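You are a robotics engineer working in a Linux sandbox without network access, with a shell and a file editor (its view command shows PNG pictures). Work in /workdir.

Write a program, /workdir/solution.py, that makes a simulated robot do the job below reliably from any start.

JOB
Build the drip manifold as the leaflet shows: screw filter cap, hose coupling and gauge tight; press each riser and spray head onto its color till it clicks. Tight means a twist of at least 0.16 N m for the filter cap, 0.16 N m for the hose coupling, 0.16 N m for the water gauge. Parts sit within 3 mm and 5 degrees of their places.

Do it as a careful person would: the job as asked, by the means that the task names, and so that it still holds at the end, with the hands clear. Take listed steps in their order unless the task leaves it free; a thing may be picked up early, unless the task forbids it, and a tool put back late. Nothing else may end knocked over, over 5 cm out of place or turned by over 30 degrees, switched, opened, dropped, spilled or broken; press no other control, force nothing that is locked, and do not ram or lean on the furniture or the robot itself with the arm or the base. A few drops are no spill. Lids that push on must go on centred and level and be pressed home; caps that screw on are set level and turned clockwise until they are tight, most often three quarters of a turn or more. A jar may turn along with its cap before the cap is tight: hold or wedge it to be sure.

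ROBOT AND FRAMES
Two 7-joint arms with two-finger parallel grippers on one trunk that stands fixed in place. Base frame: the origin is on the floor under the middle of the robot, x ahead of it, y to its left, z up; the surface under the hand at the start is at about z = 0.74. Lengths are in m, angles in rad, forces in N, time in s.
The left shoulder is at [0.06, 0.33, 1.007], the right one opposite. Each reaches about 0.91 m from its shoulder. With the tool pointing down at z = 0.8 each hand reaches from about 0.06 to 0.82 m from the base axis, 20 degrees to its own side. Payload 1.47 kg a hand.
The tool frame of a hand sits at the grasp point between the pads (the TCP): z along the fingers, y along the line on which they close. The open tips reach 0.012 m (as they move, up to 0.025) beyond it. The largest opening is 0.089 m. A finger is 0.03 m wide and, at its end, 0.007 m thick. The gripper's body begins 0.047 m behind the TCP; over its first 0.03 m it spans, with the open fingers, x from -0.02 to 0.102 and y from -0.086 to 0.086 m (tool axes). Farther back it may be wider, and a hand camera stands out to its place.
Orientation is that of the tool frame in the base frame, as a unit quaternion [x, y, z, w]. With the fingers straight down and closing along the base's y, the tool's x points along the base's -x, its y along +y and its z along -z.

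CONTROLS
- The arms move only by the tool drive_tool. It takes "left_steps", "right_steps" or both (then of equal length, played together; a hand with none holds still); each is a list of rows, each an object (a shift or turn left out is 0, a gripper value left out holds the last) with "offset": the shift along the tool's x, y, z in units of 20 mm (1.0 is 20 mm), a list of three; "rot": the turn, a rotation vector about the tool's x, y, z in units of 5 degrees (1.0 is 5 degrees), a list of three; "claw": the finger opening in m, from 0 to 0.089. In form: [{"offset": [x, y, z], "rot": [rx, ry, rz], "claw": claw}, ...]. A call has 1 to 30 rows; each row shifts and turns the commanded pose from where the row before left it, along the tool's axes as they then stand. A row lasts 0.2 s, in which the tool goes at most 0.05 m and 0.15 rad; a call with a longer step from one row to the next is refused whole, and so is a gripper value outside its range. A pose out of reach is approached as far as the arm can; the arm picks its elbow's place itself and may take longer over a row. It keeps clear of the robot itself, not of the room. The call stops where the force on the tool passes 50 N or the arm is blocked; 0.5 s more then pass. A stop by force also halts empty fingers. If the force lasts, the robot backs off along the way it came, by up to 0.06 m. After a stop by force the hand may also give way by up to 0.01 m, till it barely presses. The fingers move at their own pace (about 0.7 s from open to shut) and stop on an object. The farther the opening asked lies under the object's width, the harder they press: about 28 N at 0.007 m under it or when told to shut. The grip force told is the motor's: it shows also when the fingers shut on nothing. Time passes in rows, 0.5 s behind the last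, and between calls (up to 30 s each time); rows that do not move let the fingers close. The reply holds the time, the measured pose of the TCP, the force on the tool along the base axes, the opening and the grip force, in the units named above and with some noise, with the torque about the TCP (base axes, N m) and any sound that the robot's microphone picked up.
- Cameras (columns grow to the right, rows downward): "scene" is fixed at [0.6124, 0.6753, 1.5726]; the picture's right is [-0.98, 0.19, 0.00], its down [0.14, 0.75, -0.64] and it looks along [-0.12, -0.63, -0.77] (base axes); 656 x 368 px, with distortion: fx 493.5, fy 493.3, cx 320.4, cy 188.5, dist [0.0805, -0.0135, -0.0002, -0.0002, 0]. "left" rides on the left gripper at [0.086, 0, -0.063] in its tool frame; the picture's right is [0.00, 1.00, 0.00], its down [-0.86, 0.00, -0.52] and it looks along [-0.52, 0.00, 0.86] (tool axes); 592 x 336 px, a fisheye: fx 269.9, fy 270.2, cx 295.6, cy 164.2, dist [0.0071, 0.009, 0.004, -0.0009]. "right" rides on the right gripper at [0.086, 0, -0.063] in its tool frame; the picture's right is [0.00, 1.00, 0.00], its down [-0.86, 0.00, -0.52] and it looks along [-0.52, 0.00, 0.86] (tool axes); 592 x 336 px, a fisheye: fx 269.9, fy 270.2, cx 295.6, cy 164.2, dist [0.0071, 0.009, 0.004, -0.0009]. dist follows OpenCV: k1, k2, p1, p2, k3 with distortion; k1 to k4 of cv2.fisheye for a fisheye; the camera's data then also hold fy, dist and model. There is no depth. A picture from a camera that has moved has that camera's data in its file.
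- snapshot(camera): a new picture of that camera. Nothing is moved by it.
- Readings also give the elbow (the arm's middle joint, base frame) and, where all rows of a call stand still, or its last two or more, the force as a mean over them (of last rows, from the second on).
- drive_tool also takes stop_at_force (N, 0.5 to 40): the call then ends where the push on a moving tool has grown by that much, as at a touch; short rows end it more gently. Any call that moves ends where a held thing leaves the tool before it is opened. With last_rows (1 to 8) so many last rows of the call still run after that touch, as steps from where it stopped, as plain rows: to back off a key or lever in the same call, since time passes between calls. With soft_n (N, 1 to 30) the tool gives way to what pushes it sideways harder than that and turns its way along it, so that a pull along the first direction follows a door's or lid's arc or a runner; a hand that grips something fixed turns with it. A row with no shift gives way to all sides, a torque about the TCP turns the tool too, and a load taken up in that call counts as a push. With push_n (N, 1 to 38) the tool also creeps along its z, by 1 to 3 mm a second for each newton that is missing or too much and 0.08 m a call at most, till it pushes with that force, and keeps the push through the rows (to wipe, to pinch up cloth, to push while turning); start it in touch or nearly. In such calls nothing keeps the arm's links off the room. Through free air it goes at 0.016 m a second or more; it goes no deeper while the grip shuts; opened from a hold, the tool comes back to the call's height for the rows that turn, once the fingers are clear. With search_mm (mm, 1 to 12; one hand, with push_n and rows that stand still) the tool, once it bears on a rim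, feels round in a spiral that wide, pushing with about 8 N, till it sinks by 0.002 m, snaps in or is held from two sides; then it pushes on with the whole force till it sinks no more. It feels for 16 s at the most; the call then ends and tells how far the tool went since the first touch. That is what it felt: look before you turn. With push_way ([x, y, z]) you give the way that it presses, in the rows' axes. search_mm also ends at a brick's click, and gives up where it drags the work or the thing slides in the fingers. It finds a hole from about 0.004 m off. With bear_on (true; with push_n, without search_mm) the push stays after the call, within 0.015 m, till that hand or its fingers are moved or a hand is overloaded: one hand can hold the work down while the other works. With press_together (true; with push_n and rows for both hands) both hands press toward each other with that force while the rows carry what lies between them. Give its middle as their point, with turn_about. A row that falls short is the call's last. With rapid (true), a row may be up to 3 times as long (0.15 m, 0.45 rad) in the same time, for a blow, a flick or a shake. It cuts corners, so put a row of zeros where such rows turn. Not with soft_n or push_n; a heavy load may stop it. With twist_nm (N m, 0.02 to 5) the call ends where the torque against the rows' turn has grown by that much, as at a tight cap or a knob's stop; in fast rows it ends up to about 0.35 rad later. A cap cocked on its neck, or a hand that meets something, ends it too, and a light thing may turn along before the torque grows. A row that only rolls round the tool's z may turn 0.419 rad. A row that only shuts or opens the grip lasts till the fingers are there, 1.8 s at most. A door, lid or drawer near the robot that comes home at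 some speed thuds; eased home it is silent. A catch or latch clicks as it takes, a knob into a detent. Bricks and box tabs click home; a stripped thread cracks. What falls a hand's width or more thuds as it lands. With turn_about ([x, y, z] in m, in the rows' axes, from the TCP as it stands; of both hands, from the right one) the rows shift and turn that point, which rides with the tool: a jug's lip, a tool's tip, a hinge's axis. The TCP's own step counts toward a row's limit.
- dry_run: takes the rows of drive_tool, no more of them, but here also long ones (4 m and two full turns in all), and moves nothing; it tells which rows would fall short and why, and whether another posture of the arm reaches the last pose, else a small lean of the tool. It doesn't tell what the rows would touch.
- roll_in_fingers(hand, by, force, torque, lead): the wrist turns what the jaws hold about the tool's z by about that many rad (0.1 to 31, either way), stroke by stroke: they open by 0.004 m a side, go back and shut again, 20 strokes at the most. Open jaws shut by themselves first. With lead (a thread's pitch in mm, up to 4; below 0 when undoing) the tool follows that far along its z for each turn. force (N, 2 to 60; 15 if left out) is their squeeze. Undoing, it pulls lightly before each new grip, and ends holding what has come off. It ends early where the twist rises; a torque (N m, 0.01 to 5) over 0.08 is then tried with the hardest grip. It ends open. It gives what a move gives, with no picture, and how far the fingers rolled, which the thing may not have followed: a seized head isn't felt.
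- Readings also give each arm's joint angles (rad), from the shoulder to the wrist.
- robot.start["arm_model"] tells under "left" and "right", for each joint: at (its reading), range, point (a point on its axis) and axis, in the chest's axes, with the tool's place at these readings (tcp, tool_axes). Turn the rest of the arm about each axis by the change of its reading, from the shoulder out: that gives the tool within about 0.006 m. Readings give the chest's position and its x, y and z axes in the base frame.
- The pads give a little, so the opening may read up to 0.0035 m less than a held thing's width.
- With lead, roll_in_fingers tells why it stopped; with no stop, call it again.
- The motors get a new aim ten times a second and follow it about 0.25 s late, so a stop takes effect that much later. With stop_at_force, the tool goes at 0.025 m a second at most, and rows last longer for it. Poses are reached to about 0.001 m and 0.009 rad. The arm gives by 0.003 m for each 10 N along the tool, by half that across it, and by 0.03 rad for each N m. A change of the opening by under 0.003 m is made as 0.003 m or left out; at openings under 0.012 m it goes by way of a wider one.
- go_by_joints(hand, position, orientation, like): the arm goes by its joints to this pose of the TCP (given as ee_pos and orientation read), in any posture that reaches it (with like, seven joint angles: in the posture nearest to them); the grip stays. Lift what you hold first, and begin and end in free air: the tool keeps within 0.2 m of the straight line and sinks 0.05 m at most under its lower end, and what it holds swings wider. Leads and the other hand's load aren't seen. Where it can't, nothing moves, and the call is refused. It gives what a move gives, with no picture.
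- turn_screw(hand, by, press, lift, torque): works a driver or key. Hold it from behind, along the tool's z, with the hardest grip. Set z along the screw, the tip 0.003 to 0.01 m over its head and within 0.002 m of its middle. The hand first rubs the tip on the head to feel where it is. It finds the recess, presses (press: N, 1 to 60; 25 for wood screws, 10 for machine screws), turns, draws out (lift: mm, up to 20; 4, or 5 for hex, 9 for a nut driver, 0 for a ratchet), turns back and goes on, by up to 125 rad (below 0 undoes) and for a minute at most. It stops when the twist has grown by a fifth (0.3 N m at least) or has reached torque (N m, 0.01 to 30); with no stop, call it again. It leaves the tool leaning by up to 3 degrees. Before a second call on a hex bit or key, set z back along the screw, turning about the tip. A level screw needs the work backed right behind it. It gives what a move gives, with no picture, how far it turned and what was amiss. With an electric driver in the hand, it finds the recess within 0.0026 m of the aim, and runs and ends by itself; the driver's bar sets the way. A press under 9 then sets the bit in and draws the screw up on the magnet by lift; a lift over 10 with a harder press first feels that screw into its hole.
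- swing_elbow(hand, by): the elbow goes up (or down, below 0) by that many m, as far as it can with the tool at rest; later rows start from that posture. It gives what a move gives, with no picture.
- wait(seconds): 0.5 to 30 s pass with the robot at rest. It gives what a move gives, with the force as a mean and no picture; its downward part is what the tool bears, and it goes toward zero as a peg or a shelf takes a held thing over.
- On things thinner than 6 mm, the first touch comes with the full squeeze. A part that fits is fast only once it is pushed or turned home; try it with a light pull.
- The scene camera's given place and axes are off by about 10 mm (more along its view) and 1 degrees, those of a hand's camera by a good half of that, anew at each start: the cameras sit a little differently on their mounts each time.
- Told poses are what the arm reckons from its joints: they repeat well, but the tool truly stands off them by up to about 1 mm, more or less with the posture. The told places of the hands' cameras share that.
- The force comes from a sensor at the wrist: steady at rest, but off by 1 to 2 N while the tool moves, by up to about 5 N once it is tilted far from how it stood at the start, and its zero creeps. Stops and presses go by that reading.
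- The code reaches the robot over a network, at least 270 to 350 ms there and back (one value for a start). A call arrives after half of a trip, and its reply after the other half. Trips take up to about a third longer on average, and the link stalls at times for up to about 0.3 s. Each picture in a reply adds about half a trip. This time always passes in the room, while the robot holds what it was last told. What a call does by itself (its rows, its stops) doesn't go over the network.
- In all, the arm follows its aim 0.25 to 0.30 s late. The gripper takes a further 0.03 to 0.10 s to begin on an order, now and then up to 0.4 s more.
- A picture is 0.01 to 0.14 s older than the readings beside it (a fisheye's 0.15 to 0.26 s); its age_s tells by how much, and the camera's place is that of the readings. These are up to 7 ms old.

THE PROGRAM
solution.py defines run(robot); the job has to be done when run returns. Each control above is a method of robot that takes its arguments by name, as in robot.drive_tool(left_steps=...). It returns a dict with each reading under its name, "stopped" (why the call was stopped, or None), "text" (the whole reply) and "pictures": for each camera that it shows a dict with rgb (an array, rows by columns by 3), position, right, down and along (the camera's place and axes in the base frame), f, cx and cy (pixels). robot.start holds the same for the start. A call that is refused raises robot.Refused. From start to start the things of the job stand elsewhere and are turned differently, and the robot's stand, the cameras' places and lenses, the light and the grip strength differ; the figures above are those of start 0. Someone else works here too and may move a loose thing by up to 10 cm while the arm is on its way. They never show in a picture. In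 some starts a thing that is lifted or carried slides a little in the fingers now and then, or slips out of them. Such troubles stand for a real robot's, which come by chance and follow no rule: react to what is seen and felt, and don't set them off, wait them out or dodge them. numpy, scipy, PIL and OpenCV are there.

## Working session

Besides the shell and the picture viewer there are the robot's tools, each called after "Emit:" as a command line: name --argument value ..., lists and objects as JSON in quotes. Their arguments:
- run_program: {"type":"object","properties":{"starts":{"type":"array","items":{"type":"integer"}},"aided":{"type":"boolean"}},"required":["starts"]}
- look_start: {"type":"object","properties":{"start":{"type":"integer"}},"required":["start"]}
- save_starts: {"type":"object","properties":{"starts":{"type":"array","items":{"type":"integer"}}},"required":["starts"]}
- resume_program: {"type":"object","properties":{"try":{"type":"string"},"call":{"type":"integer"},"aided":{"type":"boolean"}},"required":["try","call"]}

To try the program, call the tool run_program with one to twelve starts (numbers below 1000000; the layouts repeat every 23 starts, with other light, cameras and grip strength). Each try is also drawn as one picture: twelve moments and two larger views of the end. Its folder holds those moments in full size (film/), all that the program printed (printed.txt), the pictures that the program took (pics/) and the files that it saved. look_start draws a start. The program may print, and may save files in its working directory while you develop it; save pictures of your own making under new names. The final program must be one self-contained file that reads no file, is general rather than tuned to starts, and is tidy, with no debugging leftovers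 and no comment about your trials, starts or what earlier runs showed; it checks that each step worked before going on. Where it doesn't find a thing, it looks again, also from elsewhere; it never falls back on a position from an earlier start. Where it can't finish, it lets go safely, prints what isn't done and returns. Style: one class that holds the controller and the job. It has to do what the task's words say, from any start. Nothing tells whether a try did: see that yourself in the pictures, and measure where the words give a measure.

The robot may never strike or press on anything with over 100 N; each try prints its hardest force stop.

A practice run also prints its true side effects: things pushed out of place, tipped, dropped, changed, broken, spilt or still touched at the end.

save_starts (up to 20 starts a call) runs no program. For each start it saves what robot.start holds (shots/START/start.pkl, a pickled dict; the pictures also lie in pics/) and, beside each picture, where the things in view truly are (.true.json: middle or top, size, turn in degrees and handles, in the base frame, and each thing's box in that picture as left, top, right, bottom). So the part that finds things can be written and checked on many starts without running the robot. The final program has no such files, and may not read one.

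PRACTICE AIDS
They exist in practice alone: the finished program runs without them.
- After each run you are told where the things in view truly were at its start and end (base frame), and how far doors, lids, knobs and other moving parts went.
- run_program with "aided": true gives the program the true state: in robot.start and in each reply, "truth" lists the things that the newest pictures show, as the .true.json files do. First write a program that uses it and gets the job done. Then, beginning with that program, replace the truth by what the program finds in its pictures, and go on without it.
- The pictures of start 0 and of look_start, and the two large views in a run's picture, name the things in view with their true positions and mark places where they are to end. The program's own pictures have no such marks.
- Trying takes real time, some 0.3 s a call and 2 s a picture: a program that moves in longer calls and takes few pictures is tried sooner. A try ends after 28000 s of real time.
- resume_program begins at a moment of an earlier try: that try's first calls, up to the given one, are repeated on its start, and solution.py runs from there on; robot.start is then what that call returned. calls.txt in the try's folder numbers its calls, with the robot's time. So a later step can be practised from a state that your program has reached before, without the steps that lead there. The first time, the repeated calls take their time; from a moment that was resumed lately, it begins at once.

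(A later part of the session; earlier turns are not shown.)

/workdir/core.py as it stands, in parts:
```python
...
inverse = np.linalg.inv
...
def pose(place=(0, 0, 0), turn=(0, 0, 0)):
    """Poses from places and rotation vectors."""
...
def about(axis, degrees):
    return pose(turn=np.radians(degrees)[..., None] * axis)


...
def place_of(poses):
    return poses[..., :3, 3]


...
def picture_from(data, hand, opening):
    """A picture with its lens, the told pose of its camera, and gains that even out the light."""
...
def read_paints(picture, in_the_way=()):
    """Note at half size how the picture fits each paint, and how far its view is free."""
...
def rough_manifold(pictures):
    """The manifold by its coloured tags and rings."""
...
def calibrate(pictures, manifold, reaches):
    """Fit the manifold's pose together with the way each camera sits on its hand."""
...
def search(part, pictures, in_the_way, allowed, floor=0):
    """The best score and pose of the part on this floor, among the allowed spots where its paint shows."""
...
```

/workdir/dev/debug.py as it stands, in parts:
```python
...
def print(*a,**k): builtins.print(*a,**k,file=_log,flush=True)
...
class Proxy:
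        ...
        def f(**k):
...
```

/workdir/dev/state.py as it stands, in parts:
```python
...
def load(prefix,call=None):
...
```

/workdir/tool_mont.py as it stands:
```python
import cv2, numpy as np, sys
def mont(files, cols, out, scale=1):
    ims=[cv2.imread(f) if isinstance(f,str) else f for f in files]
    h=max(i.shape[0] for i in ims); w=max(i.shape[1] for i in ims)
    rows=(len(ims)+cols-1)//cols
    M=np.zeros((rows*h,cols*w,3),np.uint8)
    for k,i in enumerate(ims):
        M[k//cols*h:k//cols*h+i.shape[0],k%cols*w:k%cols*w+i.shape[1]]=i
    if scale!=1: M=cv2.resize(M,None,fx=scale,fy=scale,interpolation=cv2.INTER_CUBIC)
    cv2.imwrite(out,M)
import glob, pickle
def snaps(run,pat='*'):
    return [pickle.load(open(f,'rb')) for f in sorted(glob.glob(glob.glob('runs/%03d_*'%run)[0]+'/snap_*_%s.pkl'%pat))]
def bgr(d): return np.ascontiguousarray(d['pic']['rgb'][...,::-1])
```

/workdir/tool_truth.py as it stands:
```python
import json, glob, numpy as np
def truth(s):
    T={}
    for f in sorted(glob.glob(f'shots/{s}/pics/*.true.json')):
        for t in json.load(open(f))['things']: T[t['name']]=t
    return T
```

Emit:
run_program --starts '[27,29,31,32,33,34,37,38,39,41,82]' --aided true

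```text
start 27: the program ran to its end; ended at 72 s after 48 calls; force stops 0; side effects: none; picture: runs/030_start27/film.png
truly, at the start (base frame, m): drip manifold middle [0.679, -0.089, 0.78], turned -89.0 degrees; filter screen middle [0.527, 0.16, 0.763], turned 108.0 degrees; filter cap middle [0.593, 0.163, 0.754], turned 1.0 degrees; hose coupling middle [0.576, -0.168, 0.753], turned -101.0 degrees; water gauge middle [0.552, -0.095, 0.759], turned -32.0 degrees; red riser middle [0.518, -0.203, 0.748], turned 151.0 degrees; red spray head middle [0.588, -0.266, 0.748], turned 108.0 degrees; yellow riser middle [0.692, -0.339, 0.787], turned -87.0 degrees; yellow spray head middle [0.604, 0.219, 0.748], turned -120.0 degrees; green riser middle [0.53, -0.347, 0.795], turned -87.0 degrees; green spray head middle [0.733, -0.416, 0.748], turned -15.0 degrees; blue riser middle [0.638, -0.342, 0.802], turned -87.0 degrees; blue spray head middle [0.677, 0.146, 0.748], turned -33.0 degrees; gauge block middle [0.555, 0.02, 0.748], turned -90.0 degrees; riser block middle [0.611, -0.343, 0.749], turned -87.0 degrees
truly, at the end (base frame, m): drip manifold middle [0.679, -0.089, 0.78], turned -89.0 degrees; filter screen middle [0.527, 0.16, 0.763], turned 108.0 degrees; filter cap middle [0.593, 0.163, 0.754], turned 1.0 degrees; hose coupling middle [0.576, -0.168, 0.753], turned -101.0 degrees; water gauge middle [0.552, -0.095, 0.759], turned -32.0 degrees; red riser middle [0.518, -0.203, 0.748], turned 151.0 degrees; red spray head middle [0.588, -0.266, 0.748], turned 108.0 degrees; yellow riser middle [0.692, -0.339, 0.787], turned -87.0 degrees; yellow spray head middle [0.604, 0.219, 0.748], turned -120.0 degrees; green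 riser middle [0.53, -0.347, 0.795], turned -87.0 degrees; green spray head middle [0.733, -0.416, 0.748], turned -15.0 degrees; blue riser middle [0.638, -0.342, 0.802], turned -87.0 degrees; blue spray head middle [0.677, 0.146, 0.748], turned -33.0 degrees; end cap middle [0.52, 0.45, 0.747], turned -90.0 degrees; thumb nut middle [0.54, 0.363, 0.747], turned -90.0 degrees; shaft bridge middle [0.525, 0.645, 0.745], turned -90.0 degrees
Setback: the pictures of the manifold do not agree.
Not done: filter screen, filter cap, hose coupling, water gauge, red riser, yellow riser, green riser, blue riser, red spray head, yellow spray head, green spray head, blue spray head.
END t 71.7 cpu 4 rss 117

start 29: the program ran to its end; ended at 961 s after 525 calls; force stops 0; side effects: none; picture: runs/030_start29/film.png
truly, at the start (base frame, m): drip manifold middle [0.632, -0.035, 0.78], turned -90.0 degrees; filter screen middle [0.581, 0.256, 0.763], turned -107.0 degrees; filter cap middle [0.758, 0.28, 0.754], turned -127.0 degrees; hose coupling middle [0.419, 0.031, 0.753], turned -23.0 degrees; water gauge middle [0.525, 0.065, 0.759], turned -76.0 degrees; red riser middle [0.48, -0.205, 0.748], turned 166.0 degrees; red spray head middle [0.472, -0.021, 0.748], turned -146.0 degrees; yellow riser middle [0.647, -0.313, 0.787], turned -92.0 degrees; yellow spray head middle [0.438, -0.221, 0.748], turned 91.0 degrees; green riser middle [0.485, -0.309, 0.795], turned -92.0 degrees; green spray head middle [0.522, -0.125, 0.748], turned -39.0 degrees; blue riser middle [0.593, -0.312, 0.802], turned -92.0 degrees; blue spray head middle [0.749, -0.349, 0.748], turned 154.0 degrees; gauge block middle [0.49, 0.052, 0.748], turned -62.0 degrees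; riser block middle [0.566, -0.311, 0.749], turned -92.0 degrees; thumb nut middle [0.49, 0.413, 0.747], turned -90.0 degrees
truly, at the end (base frame, m): drip manifold middle [0.632, -0.032, 0.78], turned -90.0 degrees; filter cap middle [0.632, 0.053, 0.824], turned -119.0 degrees; hose coupling middle [0.631, 0.118, 0.822], turned 158.0 degrees; water gauge middle [0.632, -0.017, 0.813], turned -7.0 degrees; red riser middle [0.632, -0.072, 0.823], turned -176.0 degrees; red spray head middle [0.632, -0.072, 0.858], turned 151.0 degrees; yellow riser middle [0.633, -0.109, 0.831], turned -46.0 degrees; yellow spray head middle [0.632, -0.109, 0.873], turned 180.0 degrees; green riser middle [0.633, -0.146, 0.838], turned -62.0 degrees; green spray head middle [0.633, -0.146, 0.888], turned -180.0 degrees; blue riser middle [0.633, -0.183, 0.846], turned -89.0 degrees; blue spray head middle [0.633, -0.183, 0.903], turned -75.0 degrees; chain sprocket middle [0.548, 0.515, 0.749], turned -90.0 degrees; shaft bridge middle [0.475, 0.695, 0.745], turned -90.0 degrees
The manifold is built.
END t 960.5 cpu 28 rss 147

start 31: the program ran to its end; ended at 1042 s after 568 calls; force stops 0; side effects: none; picture: runs/030_start31/film.png
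truly, at the start (base frame, m): drip manifold middle [0.621, 0.066, 0.78], turned -88.0 degrees; filter screen middle [0.518, -0.038, 0.763], turned -44.0 degrees; filter cap middle [0.502, 0.24, 0.754], turned -156.0 degrees; hose coupling middle [0.653, 0.324, 0.753], turned -135.0 degrees; water gauge middle [0.448, -0.119, 0.759], turned -19.0 degrees; red riser middle [0.54, 0.041, 0.748], turned 154.0 degrees; red spray head middle [0.46, 0.056, 0.748], turned 138.0 degrees; yellow riser middle [0.693, -0.293, 0.787], turned -98.0 degrees; yellow spray head middle [0.482, -0.192, 0.748], turned 116.0 degrees; green riser middle [0.533, -0.271, 0.795], turned -98.0 degrees; green spray head middle [0.532, -0.108, 0.748], turned 32.0 degrees; blue riser middle [0.64, -0.286, 0.802], turned -98.0 degrees; blue spray head middle [0.525, -0.198, 0.748], turned -150.0 degrees; gauge block middle [0.505, 0.12, 0.748], turned -90.0 degrees; riser block middle [0.613, -0.282, 0.749], turned -98.0 degrees; thumb nut middle [0.49, 0.463, 0.747], turned -90.0 degrees
truly, at the end (base frame, m): drip manifold middle [0.619, 0.067, 0.78], turned -88.0 degrees; filter cap middle [0.617, 0.152, 0.824], turned 177.0 degrees; hose coupling middle [0.615, 0.217, 0.822], turned 101.0 degrees; water gauge middle [0.619, 0.082, 0.813], turned 25.0 degrees; red riser middle [0.621, 0.027, 0.823], turned -135.0 degrees; red spray head middle [0.621, 0.027, 0.858], turned 152.0 degrees; yellow riser middle [0.622, -0.01, 0.831], turned -35.0 degrees; yellow spray head middle [0.622, -0.01, 0.873], turned -178.0 degrees; green riser middle [0.623, -0.047, 0.838], turned -50.0 degrees; green spray head middle [0.623, -0.047, 0.888], turned -57.0 degrees; blue riser middle [0.624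, -0.084, 0.846], turned -52.0 degrees; blue spray head middle [0.624, -0.084, 0.903], turned -164.0 degrees; end cap middle [0.47, 0.55, 0.747], turned -90.0 degrees; thumb nut middle [0.49, 0.463, 0.747], turned -90.0 degrees; thumb nut middle [0.56, 0.483, 0.747], turned -90.0 degrees; chain sprocket middle [0.548, 0.565, 0.749], turned -90.0 degrees
Setback: the green spray head is not where it was.
The manifold is built.
END t 1042.1 cpu 32 rss 147

start 32: the program ran to its end; ended at 1250 s after 662 calls; force stops 0; side effects: none; picture: runs/030_start32/film.png
truly, at the start (base frame, m): drip manifold middle [0.702, -0.006, 0.78], turned -92.0 degrees; filter screen middle [0.723, 0.244, 0.763], turned 81.0 degrees; filter cap middle [0.718, 0.35, 0.754], turned -179.0 degrees; hose coupling middle [0.623, 0.324, 0.753], turned -163.0 degrees; water gauge middle [0.592, 0.199, 0.759], turned -19.0 degrees; red riser middle [0.594, -0.157, 0.748], turned -102.0 degrees; red spray head middle [0.595, -0.317, 0.748], turned 70.0 degrees; yellow riser middle [0.737, -0.254, 0.787], turned -95.0 degrees; yellow spray head middle [0.59, 0.05, 0.748], turned -128.0 degrees; green riser middle [0.576, -0.239, 0.795], turned -95.0 degrees; green spray head middle [0.875, -0.268, 0.748], turned 105.0 degrees; blue riser middle [0.683, -0.249, 0.802], turned -95.0 degrees; blue spray head middle [0.536, 0.067, 0.748], turned 27.0 degrees; gauge block middle [0.605, 0.12, 0.748], turned -90.0 degrees; riser block middle [0.656, -0.247, 0.749], turned -95.0 degrees; thumb nut middle [0.59, 0.463, 0.747], turned -90.0 degrees
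truly, at the end (base frame, m): drip manifold middle [0.704, -0.004, 0.78], turned -93.0 degrees; filter cap middle [0.708, 0.081, 0.824], turned 154.0 degrees; hose coupling middle [0.711, 0.146, 0.822], turned 109.0 degrees; water gauge middle [0.705, 0.011, 0.813], turned 26.0 degrees; red riser middle [0.702, -0.044, 0.823], turned -172.0 degrees; red spray head middle [0.702, -0.044, 0.858], turned 146.0 degrees; yellow riser middle [0.7, -0.081, 0.831], turned -34.0 degrees; yellow spray head middle [0.7, -0.081, 0.873], turned -153.0 degrees; green riser middle [0.698, -0.118, 0.838], turned -36.0 degrees; green spray head middle [0.706, -0.116, 0.892], turned 136.0 degrees; blue riser middle [0.697, -0.155, 0.846], turned -66.0 degrees; blue spray head middle [0.536, 0.067, 0.748], turned 27.0 degrees; end cap middle [0.57, 0.55, 0.747], turned -90.0 degrees; thumb nut middle [0.59, 0.463, 0.747], turned -90.0 degrees
ack: the yellow spray head is not where it was.
Setback: the green spray head is not on its port.
Setback: there is no room to grasp the green spray head.
Setback: there is no room to grasp the green spray head.
Setback: there is no room to grasp the green spray head.
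Setback: there is no room to grasp the green spray head.
Setback: the green spray head is not on its port.
Setback: the green spray head is not where it was.
Not done: green spray head, blue spray head.
END t 1249.9 cpu 46 rss 147

start 33: the program ran to its end; ended at 1059 s after 599 calls; force stops 1, the hardest at 50 N; side effects: none; picture: runs/030_start33/film.png
truly, at the start (base frame, m): drip manifold middle [0.625, 0.081, 0.78], turned -89.0 degrees; filter screen middle [0.457, 0.107, 0.763], turned -37.0 degrees; filter cap middle [0.574, 0.454, 0.754], turned 112.0 degrees; hose coupling middle [0.472, 0.05, 0.753], turned 75.0 degrees; water gauge middle [0.651, 0.306, 0.759], turned 21.0 degrees; red riser middle [0.607, -0.207, 0.748], turned -114.0 degrees; red spray head middle [0.527, 0.103, 0.748], turned 49.0 degrees; yellow riser middle [0.651, -0.147, 0.787], turned -90.0 degrees; yellow spray head middle [0.536, -0.076, 0.748], turned -54.0 degrees; green riser middle [0.489, -0.147, 0.795], turned -90.0 degrees; green spray head middle [0.49, 0.305, 0.748], turned 48.0 degrees; blue riser middle [0.597, -0.147, 0.802], turned -90.0 degrees; blue spray head middle [0.534, -0.015, 0.748], turned 104.0 degrees; riser block middle [0.57, -0.147, 0.749], turned -90.0 degrees; gauge block middle [0.505, 0.22, 0.748], turned -90.0 degrees
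truly, at the end (base frame, m): drip manifold middle [0.62, 0.076, 0.78], turned -88.0 degrees; filter cap middle [0.618, 0.161, 0.824], turned 102.0 degrees; hose coupling middle [0.616, 0.226, 0.822], turned 99.0 degrees; water gauge middle [0.62, 0.091, 0.813], turned 0.0 degrees; red riser middle [0.622, 0.036, 0.823], turned -164.0 degrees; red spray head middle [0.621, 0.036, 0.858], turned 169.0 degrees; yellow riser middle [0.623, -0.001, 0.831], turned -25.0 degrees; yellow spray head middle [0.623, -0.001, 0.873], turned -178.0 degrees; green spray head middle [0.624, -0.038, 0.888], turned -148.0 degrees; blue riser middle [0.625, -0.075, 0.846], turned -58.0 degrees; blue spray head middle [0.625, -0.075, 0.903], turned -148.0 degrees; thumb nut middle [0.49, 0.563, 0.747], turned -90.0 degrees; end cap middle [0.47, 0.65, 0.747], turned -90.0 degrees; thumb nut middle [0.56, 0.583, 0.747], turned -90.0 degrees
Setback: the green spray head does not go onto its port.
The manifold is built.
END t 1059.0 cpu 34 rss 147

start 34: the program ran to its end; ended at 1201 s after 646 calls; force stops 0; side effects: none; picture: runs/030_start34/film.png
truly, at the start (base frame, m): drip manifold middle [0.67, -0.012, 0.78], turned -135.0 degrees; filter screen middle [0.841, 0.364, 0.763], turned -162.0 degrees; filter cap middle [0.606, 0.093, 0.754], turned 108.0 degrees; hose coupling middle [0.792, 0.216, 0.753], turned -142.0 degrees; water gauge middle [0.454, -0.045, 0.759], turned -117.0 degrees; red riser middle [0.59, -0.338, 0.748], turned -63.0 degrees; red spray head middle [0.567, -0.294, 0.748], turned -21.0 degrees; yellow riser middle [0.465, -0.199, 0.787], turned -123.0 degrees; yellow spray head middle [0.509, 0.03, 0.748], turned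 -125.0 degrees; green riser middle [0.329, -0.11, 0.795], turned -123.0 degrees; green spray head middle [0.469, -0.114, 0.748], turned 169.0 degrees; blue riser middle [0.419, -0.169, 0.802], turned -123.0 degrees; blue spray head middle [0.736, 0.174, 0.748], turned -170.0 degrees; riser block middle [0.397, -0.155, 0.749], turned -123.0 degrees; gauge block middle [0.654, 0.152, 0.748], turned -135.0 degrees
truly, at the end (base frame, m): drip manifold middle [0.669, -0.015, 0.78], turned -135.0 degrees; filter cap middle [0.729, 0.045, 0.824], turned 135.0 degrees; hose coupling middle [0.776, 0.091, 0.822], turned 127.0 degrees; water gauge middle [0.68, -0.004, 0.813], turned -44.0 degrees; red riser middle [0.64, -0.043, 0.823], turned 122.0 degrees; red spray head middle [0.64, -0.043, 0.858], turned 136.0 degrees; yellow riser middle [0.614, -0.069, 0.831], turned -67.0 degrees; yellow spray head middle [0.614, -0.069, 0.873], turned 134.0 degrees; green riser middle [0.588, -0.095, 0.838], turned -47.0 degrees; green spray head middle [0.588, -0.095, 0.888], turned 135.0 degrees; blue riser middle [0.562, -0.121, 0.846], turned -137.0 degrees; blue spray head middle [0.562, -0.121, 0.903], turned -150.0 degrees
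The manifold is built.
END t 1201.0 cpu 31 rss 147

start 37: the program ran to its end; ended at 1126 s after 620 calls; force stops 0; side effects: none; picture: runs/030_start37/film.png
truly, at the start (base frame, m): drip manifold middle [0.632, -0.035, 0.78], turned -90.0 degrees; filter screen middle [0.549, 0.257, 0.763], turned 68.0 degrees; filter cap middle [0.639, 0.311, 0.754], turned 139.0 degrees; hose coupling middle [0.542, -0.074, 0.753], turned 174.0 degrees; water gauge middle [0.448, 0.291, 0.759], turned 4.0 degrees; red riser middle [0.48, -0.134, 0.748], turned -115.0 degrees; red spray head middle [0.53, -0.172, 0.748], turned 51.0 degrees; yellow riser middle [0.657, -0.332, 0.787], turned -95.0 degrees; yellow spray head middle [0.493, -0.088, 0.748], turned 9.0 degrees; green riser middle [0.496, -0.316, 0.795], turned -95.0 degrees; green spray head middle [0.796, -0.291, 0.748], turned -53.0 degrees; blue riser middle [0.603, -0.327, 0.802], turned -95.0 degrees; blue spray head middle [0.598, 0.176, 0.748], turned 84.0 degrees; gauge block middle [0.505, 0.07, 0.748], turned -90.0 degrees; riser block middle [0.576, -0.324, 0.749], turned -95.0 degrees; thumb nut middle [0.49, 0.413, 0.747], turned -90.0 degrees
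truly, at the end (base frame, m): drip manifold middle [0.631, -0.033, 0.78], turned -90.0 degrees; filter cap middle [0.631, 0.052, 0.824], turned 99.0 degrees; hose coupling middle [0.631, 0.117, 0.822], turned 175.0 degrees; water gauge middle [0.631, -0.018, 0.813], turned 93.0 degrees; red riser middle [0.631, -0.073, 0.823], turned -178.0 degrees; red spray head middle [0.631, -0.073, 0.858], turned 165.0 degrees; yellow riser middle [0.631, -0.11, 0.831], turned -39.0 degrees; yellow spray head middle [0.631, -0.11, 0.873], turned 89.0 degrees; green riser middle [0.632, -0.147, 0.838], turned -84.0 degrees; green spray head middle [0.631, -0.147, 0.888], turned 164.0 degrees; blue riser middle [0.632, -0.184, 0.846], turned -81.0 degrees; blue spray head middle [0.632, -0.184, 0.903], turned -30.0 degrees; thumb nut middle [0.49, 0.413, 0.747], turned -90.0 degrees; chain sprocket middle [0.548, 0.515, 0.749], turned -90.0 degrees; thumb nut middle [0.56, 0.433, 0.747], turned -90.0 degrees
Setback: the yellow spray head is not on its port.
The manifold is built.
END t 1126.0 cpu 40 rss 150

start 38: the program ran to its end; ended at 949 s after 545 calls; force stops 0; side effects: none; picture: runs/030_start38/film.png
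truly, at the start (base frame, m): drip manifold middle [0.57, 0.144, 0.78], turned -95.0 degrees; filter screen middle [0.496, 0.502, 0.763], turned -116.0 degrees; filter cap middle [0.435, 0.055, 0.754], turned -177.0 degrees; hose coupling middle [0.401, 0.359, 0.753], turned -67.0 degrees; water gauge middle [0.414, 0.47, 0.759], turned 71.0 degrees; red riser middle [0.434, -0.067, 0.748], turned -107.0 degrees; red spray head middle [0.518, -0.208, 0.748], turned -36.0 degrees; yellow riser middle [0.575, -0.154, 0.787], turned -91.0 degrees; yellow spray head middle [0.597, 0.374, 0.748], turned 2.0 degrees; green riser middle [0.413, -0.151, 0.795], turned -91.0 degrees; green spray head middle [0.495, -0.066, 0.748], turned 156.0 degrees; blue riser middle [0.521, -0.153, 0.802], turned -91.0 degrees; blue spray head middle [0.454, 0.32, 0.748], turned 73.0 degrees; gauge block middle [0.455, 0.22, 0.748], turned -90.0 degrees; riser block middle [0.494, -0.152, 0.749], turned -91.0 degrees; manifold leaflet middle [0.749, 0.115, 0.873], turned -90.0 degrees
truly, at the end (base frame, m): drip manifold middle [0.57, 0.144, 0.78], turned -95.0 degrees; filter cap middle [0.577, 0.229, 0.824], turned -128.0 degrees; hose coupling middle [0.583, 0.293, 0.822], turned 86.0 degrees; water gauge middle [0.571, 0.159, 0.813], turned 81.0 degrees; red riser middle [0.566, 0.104, 0.823], turned -151.0 degrees; red spray head middle [0.566, 0.104, 0.858], turned 141.0 degrees; yellow riser middle [0.563, 0.067, 0.831], turned -35.0 degrees; yellow spray head middle [0.563, 0.067, 0.873], turned -176.0 degrees; green riser middle [0.559, 0.03, 0.838], turned -20.0 degrees; green spray head middle [0.559, 0.03, 0.888], turned 174.0 degrees; blue riser middle [0.556,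 -0.006, 0.846], turned -96.0 degrees; blue spray head middle [0.556, -0.006, 0.903], turned -126.0 degrees; thumb nut middle [0.44, 0.563, 0.747], turned -90.0 degrees; end cap middle [0.42, 0.65, 0.747], turned -90.0 degrees; thumb nut middle [0.51, 0.583, 0.747], turned -90.0 degrees; chain sprocket middle [0.498, 0.665, 0.749], turned -90.0 degrees
The manifold is built.
END t 949.2 cpu 32 rss 147

start 39: the program ran to its end; ended at 1057 s after 570 calls; force stops 0; side effects: none; picture: runs/030_start39/film.png
truly, at the start (base frame, m): drip manifold middle [0.705, 0.112, 0.78], turned -86.0 degrees; filter screen middle [0.785, 0.39, 0.763], turned 135.0 degrees; filter cap middle [0.619, 0.356, 0.754], turned 130.0 degrees; hose coupling middle [0.544, -0.018, 0.753], turned 171.0 degrees; water gauge middle [0.587, 0.276, 0.759], turned -38.0 degrees; red riser middle [0.591, -0.161, 0.748], turned -63.0 degrees; red spray head middle [0.595, 0.08, 0.748], turned -72.0 degrees; yellow riser middle [0.829, -0.144, 0.787], turned -90.0 degrees; yellow spray head middle [0.602, 0.01, 0.748], turned -166.0 degrees; green riser middle [0.667, -0.143, 0.795], turned -90.0 degrees; green spray head middle [0.567, 0.177, 0.748], turned 3.0 degrees; blue riser middle [0.775, -0.144, 0.802], turned -90.0 degrees; blue spray head middle [0.591, 0.138, 0.748], turned 68.0 degrees; gauge block middle [0.592, 0.238, 0.748], turned -103.0 degrees; riser block middle [0.748, -0.144, 0.749], turned -90.0 degrees
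truly, at the end (base frame, m): drip manifold middle [0.703, 0.112, 0.78], turned -85.0 degrees; filter cap middle [0.696, 0.196, 0.824], turned 92.0 degrees; hose coupling middle [0.691, 0.261, 0.822], turned 136.0 degrees; water gauge middle [0.701, 0.127, 0.813], turned -14.0 degrees; red riser middle [0.706, 0.072, 0.823], turned -160.0 degrees; red spray head middle [0.706, 0.072, 0.858], turned 64.0 degrees; yellow riser middle [0.709, 0.035, 0.831], turned -132.0 degrees; yellow spray head middle [0.709, 0.035, 0.873], turned -176.0 degrees; green riser middle [0.712, -0.002, 0.838], turned -58.0 degrees; green spray head middle [0.712, -0.002, 0.888], turned -160.0 degrees; blue riser middle [0.715, -0.039, 0.846], turned -58.0 degrees; blue spray head middle [0.715, -0.039, 0.903], turned -159.0 degrees; thumb nut middle [0.59, 0.563, 0.747], turned -90.0 degrees
Setback: the red spray head is not where it was.
The manifold is built.
END t 1057.0 cpu 41 rss 147

start 41: the program ran to its end; ended at 943 s after 548 calls; force stops 0; side effects: none; picture: runs/030_start41/film.png
truly, at the start (base frame, m): drip manifold middle [0.682, 0.065, 0.78], turned -90.0 degrees; filter screen middle [0.567, 0.005, 0.763], turned -109.0 degrees; filter cap middle [0.701, 0.375, 0.754], turned 79.0 degrees; hose coupling middle [0.649, 0.284, 0.753], turned -120.0 degrees; water gauge middle [0.538, 0.247, 0.759], turned -13.0 degrees; red riser middle [0.56, -0.259, 0.748], turned -134.0 degrees; red spray head middle [0.482, -0.132, 0.748], turned -92.0 degrees; yellow riser middle [0.706, -0.189, 0.787], turned -94.0 degrees; yellow spray head middle [0.482, 0.282, 0.748], turned 158.0 degrees; green riser middle [0.545, -0.179, 0.795],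 turned -94.0 degrees; green spray head middle [0.513, -0.029, 0.748], turned 96.0 degrees; blue riser middle [0.653, -0.185, 0.802], turned -94.0 degrees; blue spray head middle [0.55, 0.08, 0.748], turned -57.0 degrees; gauge block middle [0.555, 0.17, 0.748], turned -90.0 degrees; riser block middle [0.626, -0.184, 0.749], turned -94.0 degrees
truly, at the end (base frame, m): drip manifold middle [0.682, 0.062, 0.78], turned -90.0 degrees; filter cap middle [0.682, 0.147, 0.824], turned 71.0 degrees; hose coupling middle [0.682, 0.212, 0.822], turned 101.0 degrees; water gauge middle [0.682, 0.077, 0.813], turned 28.0 degrees; red riser middle [0.682, 0.022, 0.823], turned 169.0 degrees; red spray head middle [0.682, 0.022, 0.858], turned 150.0 degrees; yellow riser middle [0.682, -0.015, 0.831], turned -141.0 degrees; yellow spray head middle [0.682, -0.015, 0.873], turned -180.0 degrees; green riser middle [0.682, -0.052, 0.838], turned -131.0 degrees; green spray head middle [0.682, -0.052, 0.888], turned -180.0 degrees; blue riser middle [0.682, -0.089, 0.846], turned -112.0 degrees; blue spray head middle [0.682, -0.089, 0.903], turned -150.0 degrees; thumb nut middle [0.54, 0.513, 0.747], turned -90.0 degrees; end cap middle [0.52, 0.6, 0.747], turned -90.0 degrees
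The manifold is built.
END t 942.8 cpu 31 rss 147

start 82: the program ran to its end; ended at 959 s after 539 calls; force stops 0; side effects: none; picture: runs/030_start82/film.png
truly, at the start (base frame, m): drip manifold middle [0.605, 0.001, 0.78], turned -90.0 degrees; filter screen middle [0.764, 0.319, 0.763], turned -133.0 degrees; filter cap middle [0.46, 0.218, 0.754], turned 80.0 degrees; hose coupling middle [0.612, 0.294, 0.753], turned 72.0 degrees; water gauge middle [0.637, 0.386, 0.759], turned 133.0 degrees; red riser middle [0.517, -0.145, 0.748], turned 145.0 degrees; red spray head middle [0.439, 0.036, 0.748], turned -99.0 degrees; yellow riser middle [0.623, -0.26, 0.787], turned -85.0 degrees; yellow spray head middle [0.47, -0.189, 0.748], turned 15.0 degrees; green riser middle [0.462, -0.275, 0.795], turned -85.0 degrees; green spray head middle [0.482, 0.01, 0.748], turned 5.0 degrees; blue riser middle [0.569, -0.265, 0.802], turned -85.0 degrees; blue spray head middle [0.806, -0.278, 0.748], turned -143.0 degrees; riser block middle [0.542, -0.268, 0.749], turned -85.0 degrees; gauge block middle [0.505, 0.12, 0.748], turned -90.0 degrees; manifold leaflet middle [0.794, -0.027, 0.873], turned -90.0 degrees
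truly, at the end (base frame, m): drip manifold middle [0.605, 0.002, 0.78], turned -90.0 degrees; filter cap middle [0.604, 0.087, 0.824], turned 77.0 degrees; hose coupling middle [0.604, 0.152, 0.822], turned 144.0 degrees; water gauge middle [0.605, 0.017, 0.813], turned 113.0 degrees; red riser middle [0.605, -0.038, 0.823], turned -164.0 degrees; red spray head middle [0.605, -0.038, 0.858], turned 151.0 degrees; yellow riser middle [0.605, -0.075, 0.831], turned -36.0 degrees; yellow spray head middle [0.605, -0.075, 0.873], turned -165.0 degrees; green riser middle [0.605, -0.112, 0.838], turned -24.0 degrees; green spray head middle [0.605, -0.112, 0.888], turned -180.0 degrees; blue riser middle [0.606, -0.149, 0.846], turned -52.0 degrees; blue spray head middle [0.606, -0.149, 0.903], turned -119.0 degrees; end cap middle [0.47, 0.55, 0.747], turned -90.0 degrees; thumb nut middle [0.49, 0.463, 0.747], turned -90.0 degrees; thumb nut middle [0.56, 0.483, 0.747], turned -90.0 degrees; chain sprocket middle [0.548, 0.565, 0.749], turned -90.0 degrees
The manifold is built.
END t 959.3 cpu 31 rss 147
```

```bash
cd /workdir && ./lg 030_start27 | grep -v "^[0-9]* [lr] " | cut -c1-200; ./py - <<'EOF'
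import sys; sys.path.insert(0,'.')
import glob
from tool_mont import mont
F=sorted(glob.glob('runs/030_start27/pics/*.png'),key=lambda f:int(f.split('/')[-1].split('_')[0])); print(len(F),[f.split('/')[-1] for f in F][:5])
mont([f for f in F if 'scene' not in f][:12],3,'v/m.png',0.75)
EOF
```

```text
 calibrate 0.36 [674.24 -103.24 0.] [1.13 0.9 6.51 -0.05 0.47 -0.62] [-0.66 -2.37 0.58 0.58 0.01 0.35]
5 TRUE man [679. -89.] -89.0
8 TRUE man [679. -89.] -89.0
11 TRUE man [679. -89.] -89.0
14 TRUE man [679. -89.] -89.0
17 TRUE man [679. -89.] -89.0
20 TRUE man [679. -89.] -89.0
23 TRUE man [679. -89.] -89.0
28 TRUE man [679. -89.] -89.0
31 TRUE man [679. -89.] -89.0
34 TRUE man [679. -89.] -89.0
37 TRUE man [679. -89.] -89.0
40 TRUE man [679. -89.] -89.0
43 TRUE man [679. -89.] -89.0
46 TRUE man [679. -89.] -89.0
 calibrate 0.18 [676.15 -97.33 0.03] [-2.9 3.4 3.57 0.58 0.48 -1.38] [-2.88 -1.45 4.43 -0.59 1.01 -0.3]
Setback: the pictures of the manifold do not agree.
Not done: filter screen, filter cap, hose coupling, water gauge, red riser, yellow riser, green riser, blue riser, red spray head, yellow spray head, green spray head, blue spray head.
END t 71.7 cpu 4 rss 117
17 ['000_scene.png', '000_left.png', '000_right.png', '006_left.png', '009_left.png']
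```

View /workdir/v/m.png

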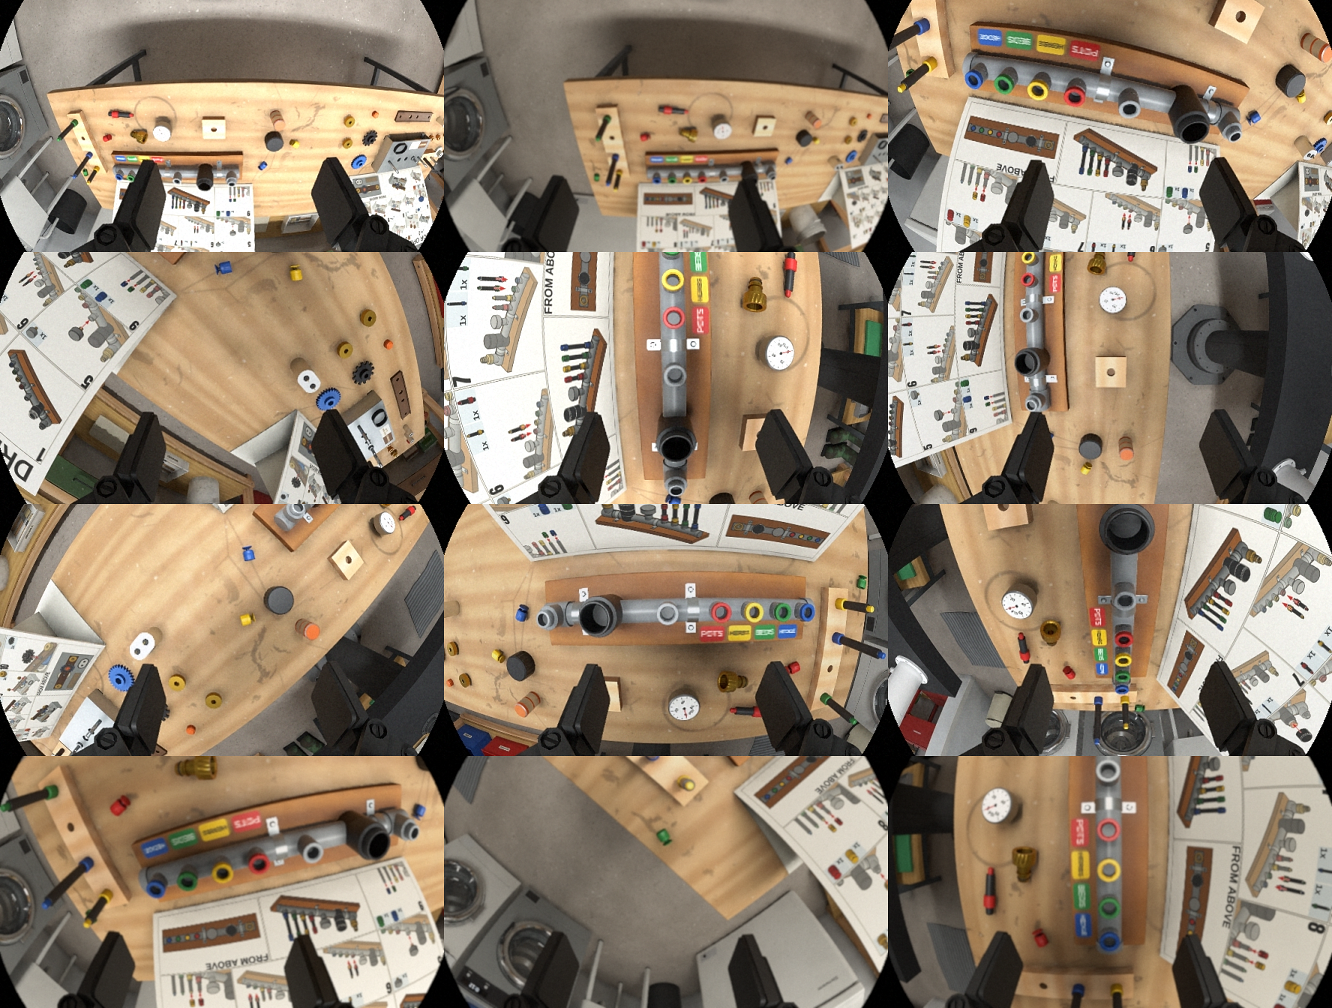

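```bash
cd /workdir && for r in runs/02[579]_* runs/030_*; do echo -n "${r#runs/} "; grep calibrate $r/log.txt | awk '{printf "%s ", $2}'; echo -n "; "; done; echo; cat > v/cal.py <<'EOF'
exec(open('dev/state.py').read())
import sys,re
def pics(run):
    F=[f for f in sorted(glob.glob(run+'/pics/*.png'),key=lambda f:(int(f.split('/')[-1].split('_')[0]),f)) if 'scene' not in f][:16]
    out=[]
    for f in F:
        d=json.load(open(f[:-3]+'json')); d['rgb']=cv2.imread(f)[...,::-1]; d['position']=np.array(d['position'])
        out.append(picture_from(d,f.split('_')[-1][:-4],88.7))
    return out
if __name__=='__main__':
  for run in sorted(glob.glob('runs/030_*'))+sorted(glob.glob('runs/029_*')):
    P=pics(run); m=re.search(r'TRUE man \[\s*(\S+)\s+(\S+?)\s*\] (\S+)',open(run+'/log.txt').read()); T=pose((float(m[1]),float(m[2]),0))@about(Z,float(m[3]))
    for p in P: read_paints(p)
    r2=rough_manifold(P[:2]); ra=rough_manifold(P)
    t=time.time(); a=calibrate(P,ra,(10,6,3,2)); t=time.time()-t
    first=[calibrate(P[:2],r2@pose(s*X),(8,5,3,2)) for s in (0,-12,12)]
    print(run[5:],'rough2',place_of(inverse(T)@r2)[:2].round(),'roughall',place_of(inverse(T)@ra)[:2].round(),'->',place_of(inverse(T)@a[0])[:2].round(1),'%.2f %.1fs'%(a[2],t),'first',[(round(f[2],2).item(),place_of(inverse(T)@f[0])[0].round().item()) for f in first])
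EOF
./py v/cal.py
```

```text
025_start10 0.61 0.70 0.72 ; 025_start11 0.58 0.67 0.70 ; 025_start12 0.56 0.68 0.71 ; 025_start14 0.58 0.70 0.72 ; 025_start8 0.64 0.71 0.73 ; 025_start9 0.51 0.68 0.72 ; 027_start15 0.64 0.70 0.72 ; 027_start16 0.60 0.69 0.72 ; 027_start17 0.57 0.67 0.69 ; 027_start18 0.55 0.70 0.73 ; 027_start19 0.59 0.67 0.69 ; 027_start20 0.60 0.67 0.68 ; 027_start21 0.62 0.71 0.73 ; 027_start22 0.64 0.69 0.71 ; 027_start47 0.57 0.66 0.69 ; 027_start50 0.62 0.64 0.66 ; 029_start17 0.57 0.66 0.68 ; 029_start19 0.59 0.67 0.69 ; 029_start20 0.60 0.68 0.69 ; 029_start35 0.52 0.68 0.72 ; 029_start47 0.57 0.65 0.67 ; 029_start53 0.56 0.69 0.72 ; 029_start69 0.56 0.64 0.66 ; 029_start71 0.63 0.67 0.69 ; 029_start72 0.62 0.66 0.68 ; 029_start74 0.56 0.63 0.66 ; 030_start27 0.36 0.18 ; 030_start29 0.58 0.69 0.71 ; 030_start31 0.62 0.69 0.71 ; 030_start32 0.56 0.66 0.68 ; 030_start33 0.63 0.66 0.68 ; 030_start34 0.60 0.68 0.70 ; 030_start37 0.31 0.60 0.66 0.67 ; 030_start38 0.64 0.67 0.69 ; 030_start39 0.57 0.70 0.72 ; 030_start41 0.56 0.66 0.69 ; 030_start82 0.65 0.72 0.74 ; 
030_start27 rough2 [11.  1.] roughall [ 3. -3.] -> [ 0.5 -1. ] 0.67 0.5s first [(0.35, 14.0), (0.49, -1.0), (0.36, 20.0)]
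030_start29 rough2 [ 1. -4.] roughall [1. 0.] -> [-0.4  0.5] 0.69 0.5s first [(0.59, -3.0), (0.59, -4.0), (0.59, -2.0)]
030_start31 rough2 [-6. -9.] roughall [-2. -5.] -> [ 0.6 -1.1] 0.69 0.5s first [(0.62, -6.0), (0.61, -7.0), (0.62, -5.0)]
030_start32 rough2 [-2.  2.] roughall [ 2. -2.] -> [-1.   0.6] 0.66 0.5s first [(0.56, -4.0), (0.55, -5.0), (0.56, -3.0)]
030_start33 rough2 [ 5. -5.] roughall [ 1. -5.] -> [ 1.2 -0.6] 0.67 0.5s first [(0.63, 2.0), (0.63, 0.0), (0.63, 3.0)]
030_start34 rough2 [-1.  1.] roughall [-1.  1.] -> [ 0.7 -0.2] 0.68 0.5s first [(0.59, -5.0), (0.6, -6.0), (0.59, -3.0)]
030_start37 rough2 [ -3. -28.] roughall [-3.  0.] -> [-0.3 -0.5] 0.65 0.5s first [(0.3, 5.0), (0.19, -11.0), (0.23, 9.0)]
030_start38 rough2 [-0.  2.] roughall [-4.  2.] -> [-1.5  0.4] 0.66 0.5s first [(0.64, 3.0), (0.64, 2.0), (0.64, 4.0)]
030_start39 rough2 [ 9. 10.] roughall [0. 3.] -> [ 0.7 -0.7] 0.70 0.5s first [(0.57, 4.0), (0.57, 2.0), (0.3, 12.0)]
030_start41 rough2 [1. 6.] roughall [1. 2.] -> [-0.3  0.2] 0.66 0.5s first [(0.56, -2.0), (0.55, -4.0), (0.56, -1.0)]
030_start82 rough2 [-3. -1.] roughall [-3. -1.] -> [-0.2 -0.1] 0.72 0.5s first [(0.65, 1.0), (0.65, -0.0), (0.65, 2.0)]
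029_start17 rough2 [ 0. -6.] roughall [-0.  2.] -> [-1.1 -0.3] 0.66 0.5s first [(0.57, -1.0), (0.58, -2.0), (0.57, 0.0)]
029_start19 rough2 [ 4. -1.] roughall [-0.  3.] -> [-0.4  1.2] 0.67 0.5s first [(0.6, -1.0), (0.59, -2.0), (0.59, 1.0)]
029_start20 rough2 [ 8. -5.] roughall [ 4. -1.] -> [0.8 0. ] 0.67 0.4s first [(0.6, -0.0), (0.6, -1.0), (0.6, 1.0)]
029_start35 rough2 [ 7. -9.] roughall [-1. -1.] -> [-0.3  0.5] 0.68 0.5s first [(0.52, 0.0), (0.52, -1.0), (0.52, 2.0)]
029_start47 rough2 [7. 6.] roughall [3. 2.] -> [0.1 0.5] 0.65 0.4s first [(0.57, 0.0), (0.57, -1.0), (0.57, 2.0)]
029_start53 rough2 [-1.  4.] roughall [-1.  0.] -> [0.6 0.9] 0.69 0.4s first [(0.56, -3.0), (0.56, -4.0), (0.56, -1.0)]
029_start69 rough2 [1. 8.] roughall [-4. -3.] -> [-0.4 -1.9] 0.64 0.5s first [(0.56, -2.0), (0.56, -3.0), (0.35, 7.0)]
029_start71 rough2 [-1.  2.] roughall [-1.  2.] -> [0.7 0.5] 0.67 0.5s first [(0.63, -6.0), (0.63, -7.0), (0.41, 4.0)]
029_start72 rough2 [4. 5.] roughall [0. 1.] -> [0.4 0.2] 0.67 0.4s first [(0.62, 5.0), (0.62, 4.0), (0.62, 6.0)]
029_start74 rough2 [-3.  9.] roughall [-3. -3.] -> [-1.4 -1. ] 0.63 0.5s first [(0.56, -1.0), (0.57, -2.0), (0.51, -0.0)]
```

```bash
cd /workdir && grep -n "==\|Setback" runs/030_start32/log.txt | tail -28 | cut -c1-90; grep -n "green spray head" runs/030_start32/log.txt | head -3
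```

```text
675:== green spray head held call 553 t 1020.9 cpu 32
691:== green spray head set call 563 t 1039.3 cpu 32
698:Setback: the green spray head is not on its port.
699:== green spray head lost call 570 t 1055.4 cpu 33
703:== green spray head loose call 573 t 1061.7 cpu 33
704:Setback: there is no room to grasp the green spray head.
705:== green spray head lost call 573 t 1061.7 cpu 33
709:== green spray head loose call 576 t 1067.9 cpu 34
710:Setback: there is no room to grasp the green spray head.
711:== green spray head lost call 576 t 1067.9 cpu 34
715:== green spray head loose call 579 t 1073.5 cpu 35
716:Setback: there is no room to grasp the green spray head.
717:== green spray head lost call 579 t 1073.5 cpu 35
721:== green spray head loose call 582 t 1079.4 cpu 35
722:Setback: there is no room to grasp the green spray head.
723:== green spray head lost call 582 t 1079.4 cpu 36
727:== green spray head loose call 585 t 1084.5 cpu 36
740:== green spray head held call 595 t 1099.6 cpu 37
747:== green spray head loose call 601 t 1113.8 cpu 38
760:== green spray head held call 612 t 1134.8 cpu 39
774:== green spray head set call 621 t 1150.3 cpu 39
781:Setback: the green spray head is not on its port.
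782:== green spray head lost call 628 t 1167.3 cpu 40
787:== green spray head loose call 631 t 1170.7 cpu 40
797:Setback: the green spray head is not where it was.
798:== green spray head lost call 638 t 1189.8 cpu 43
805:== green spray head loose call 644 t 1205.8 cpu 43
814:== green spray head loose call 652 t 1226.9 cpu 46
44:      search green spray head 0.73 (array([ 877.95, -266.62,    8.3 ]), array([-0.26,  0.97,  0.  ]))
639:== green spray head loose call 522 t 960.2 cpu 29
653:== green spray head held call 534 t 982.0 cpu 30
```

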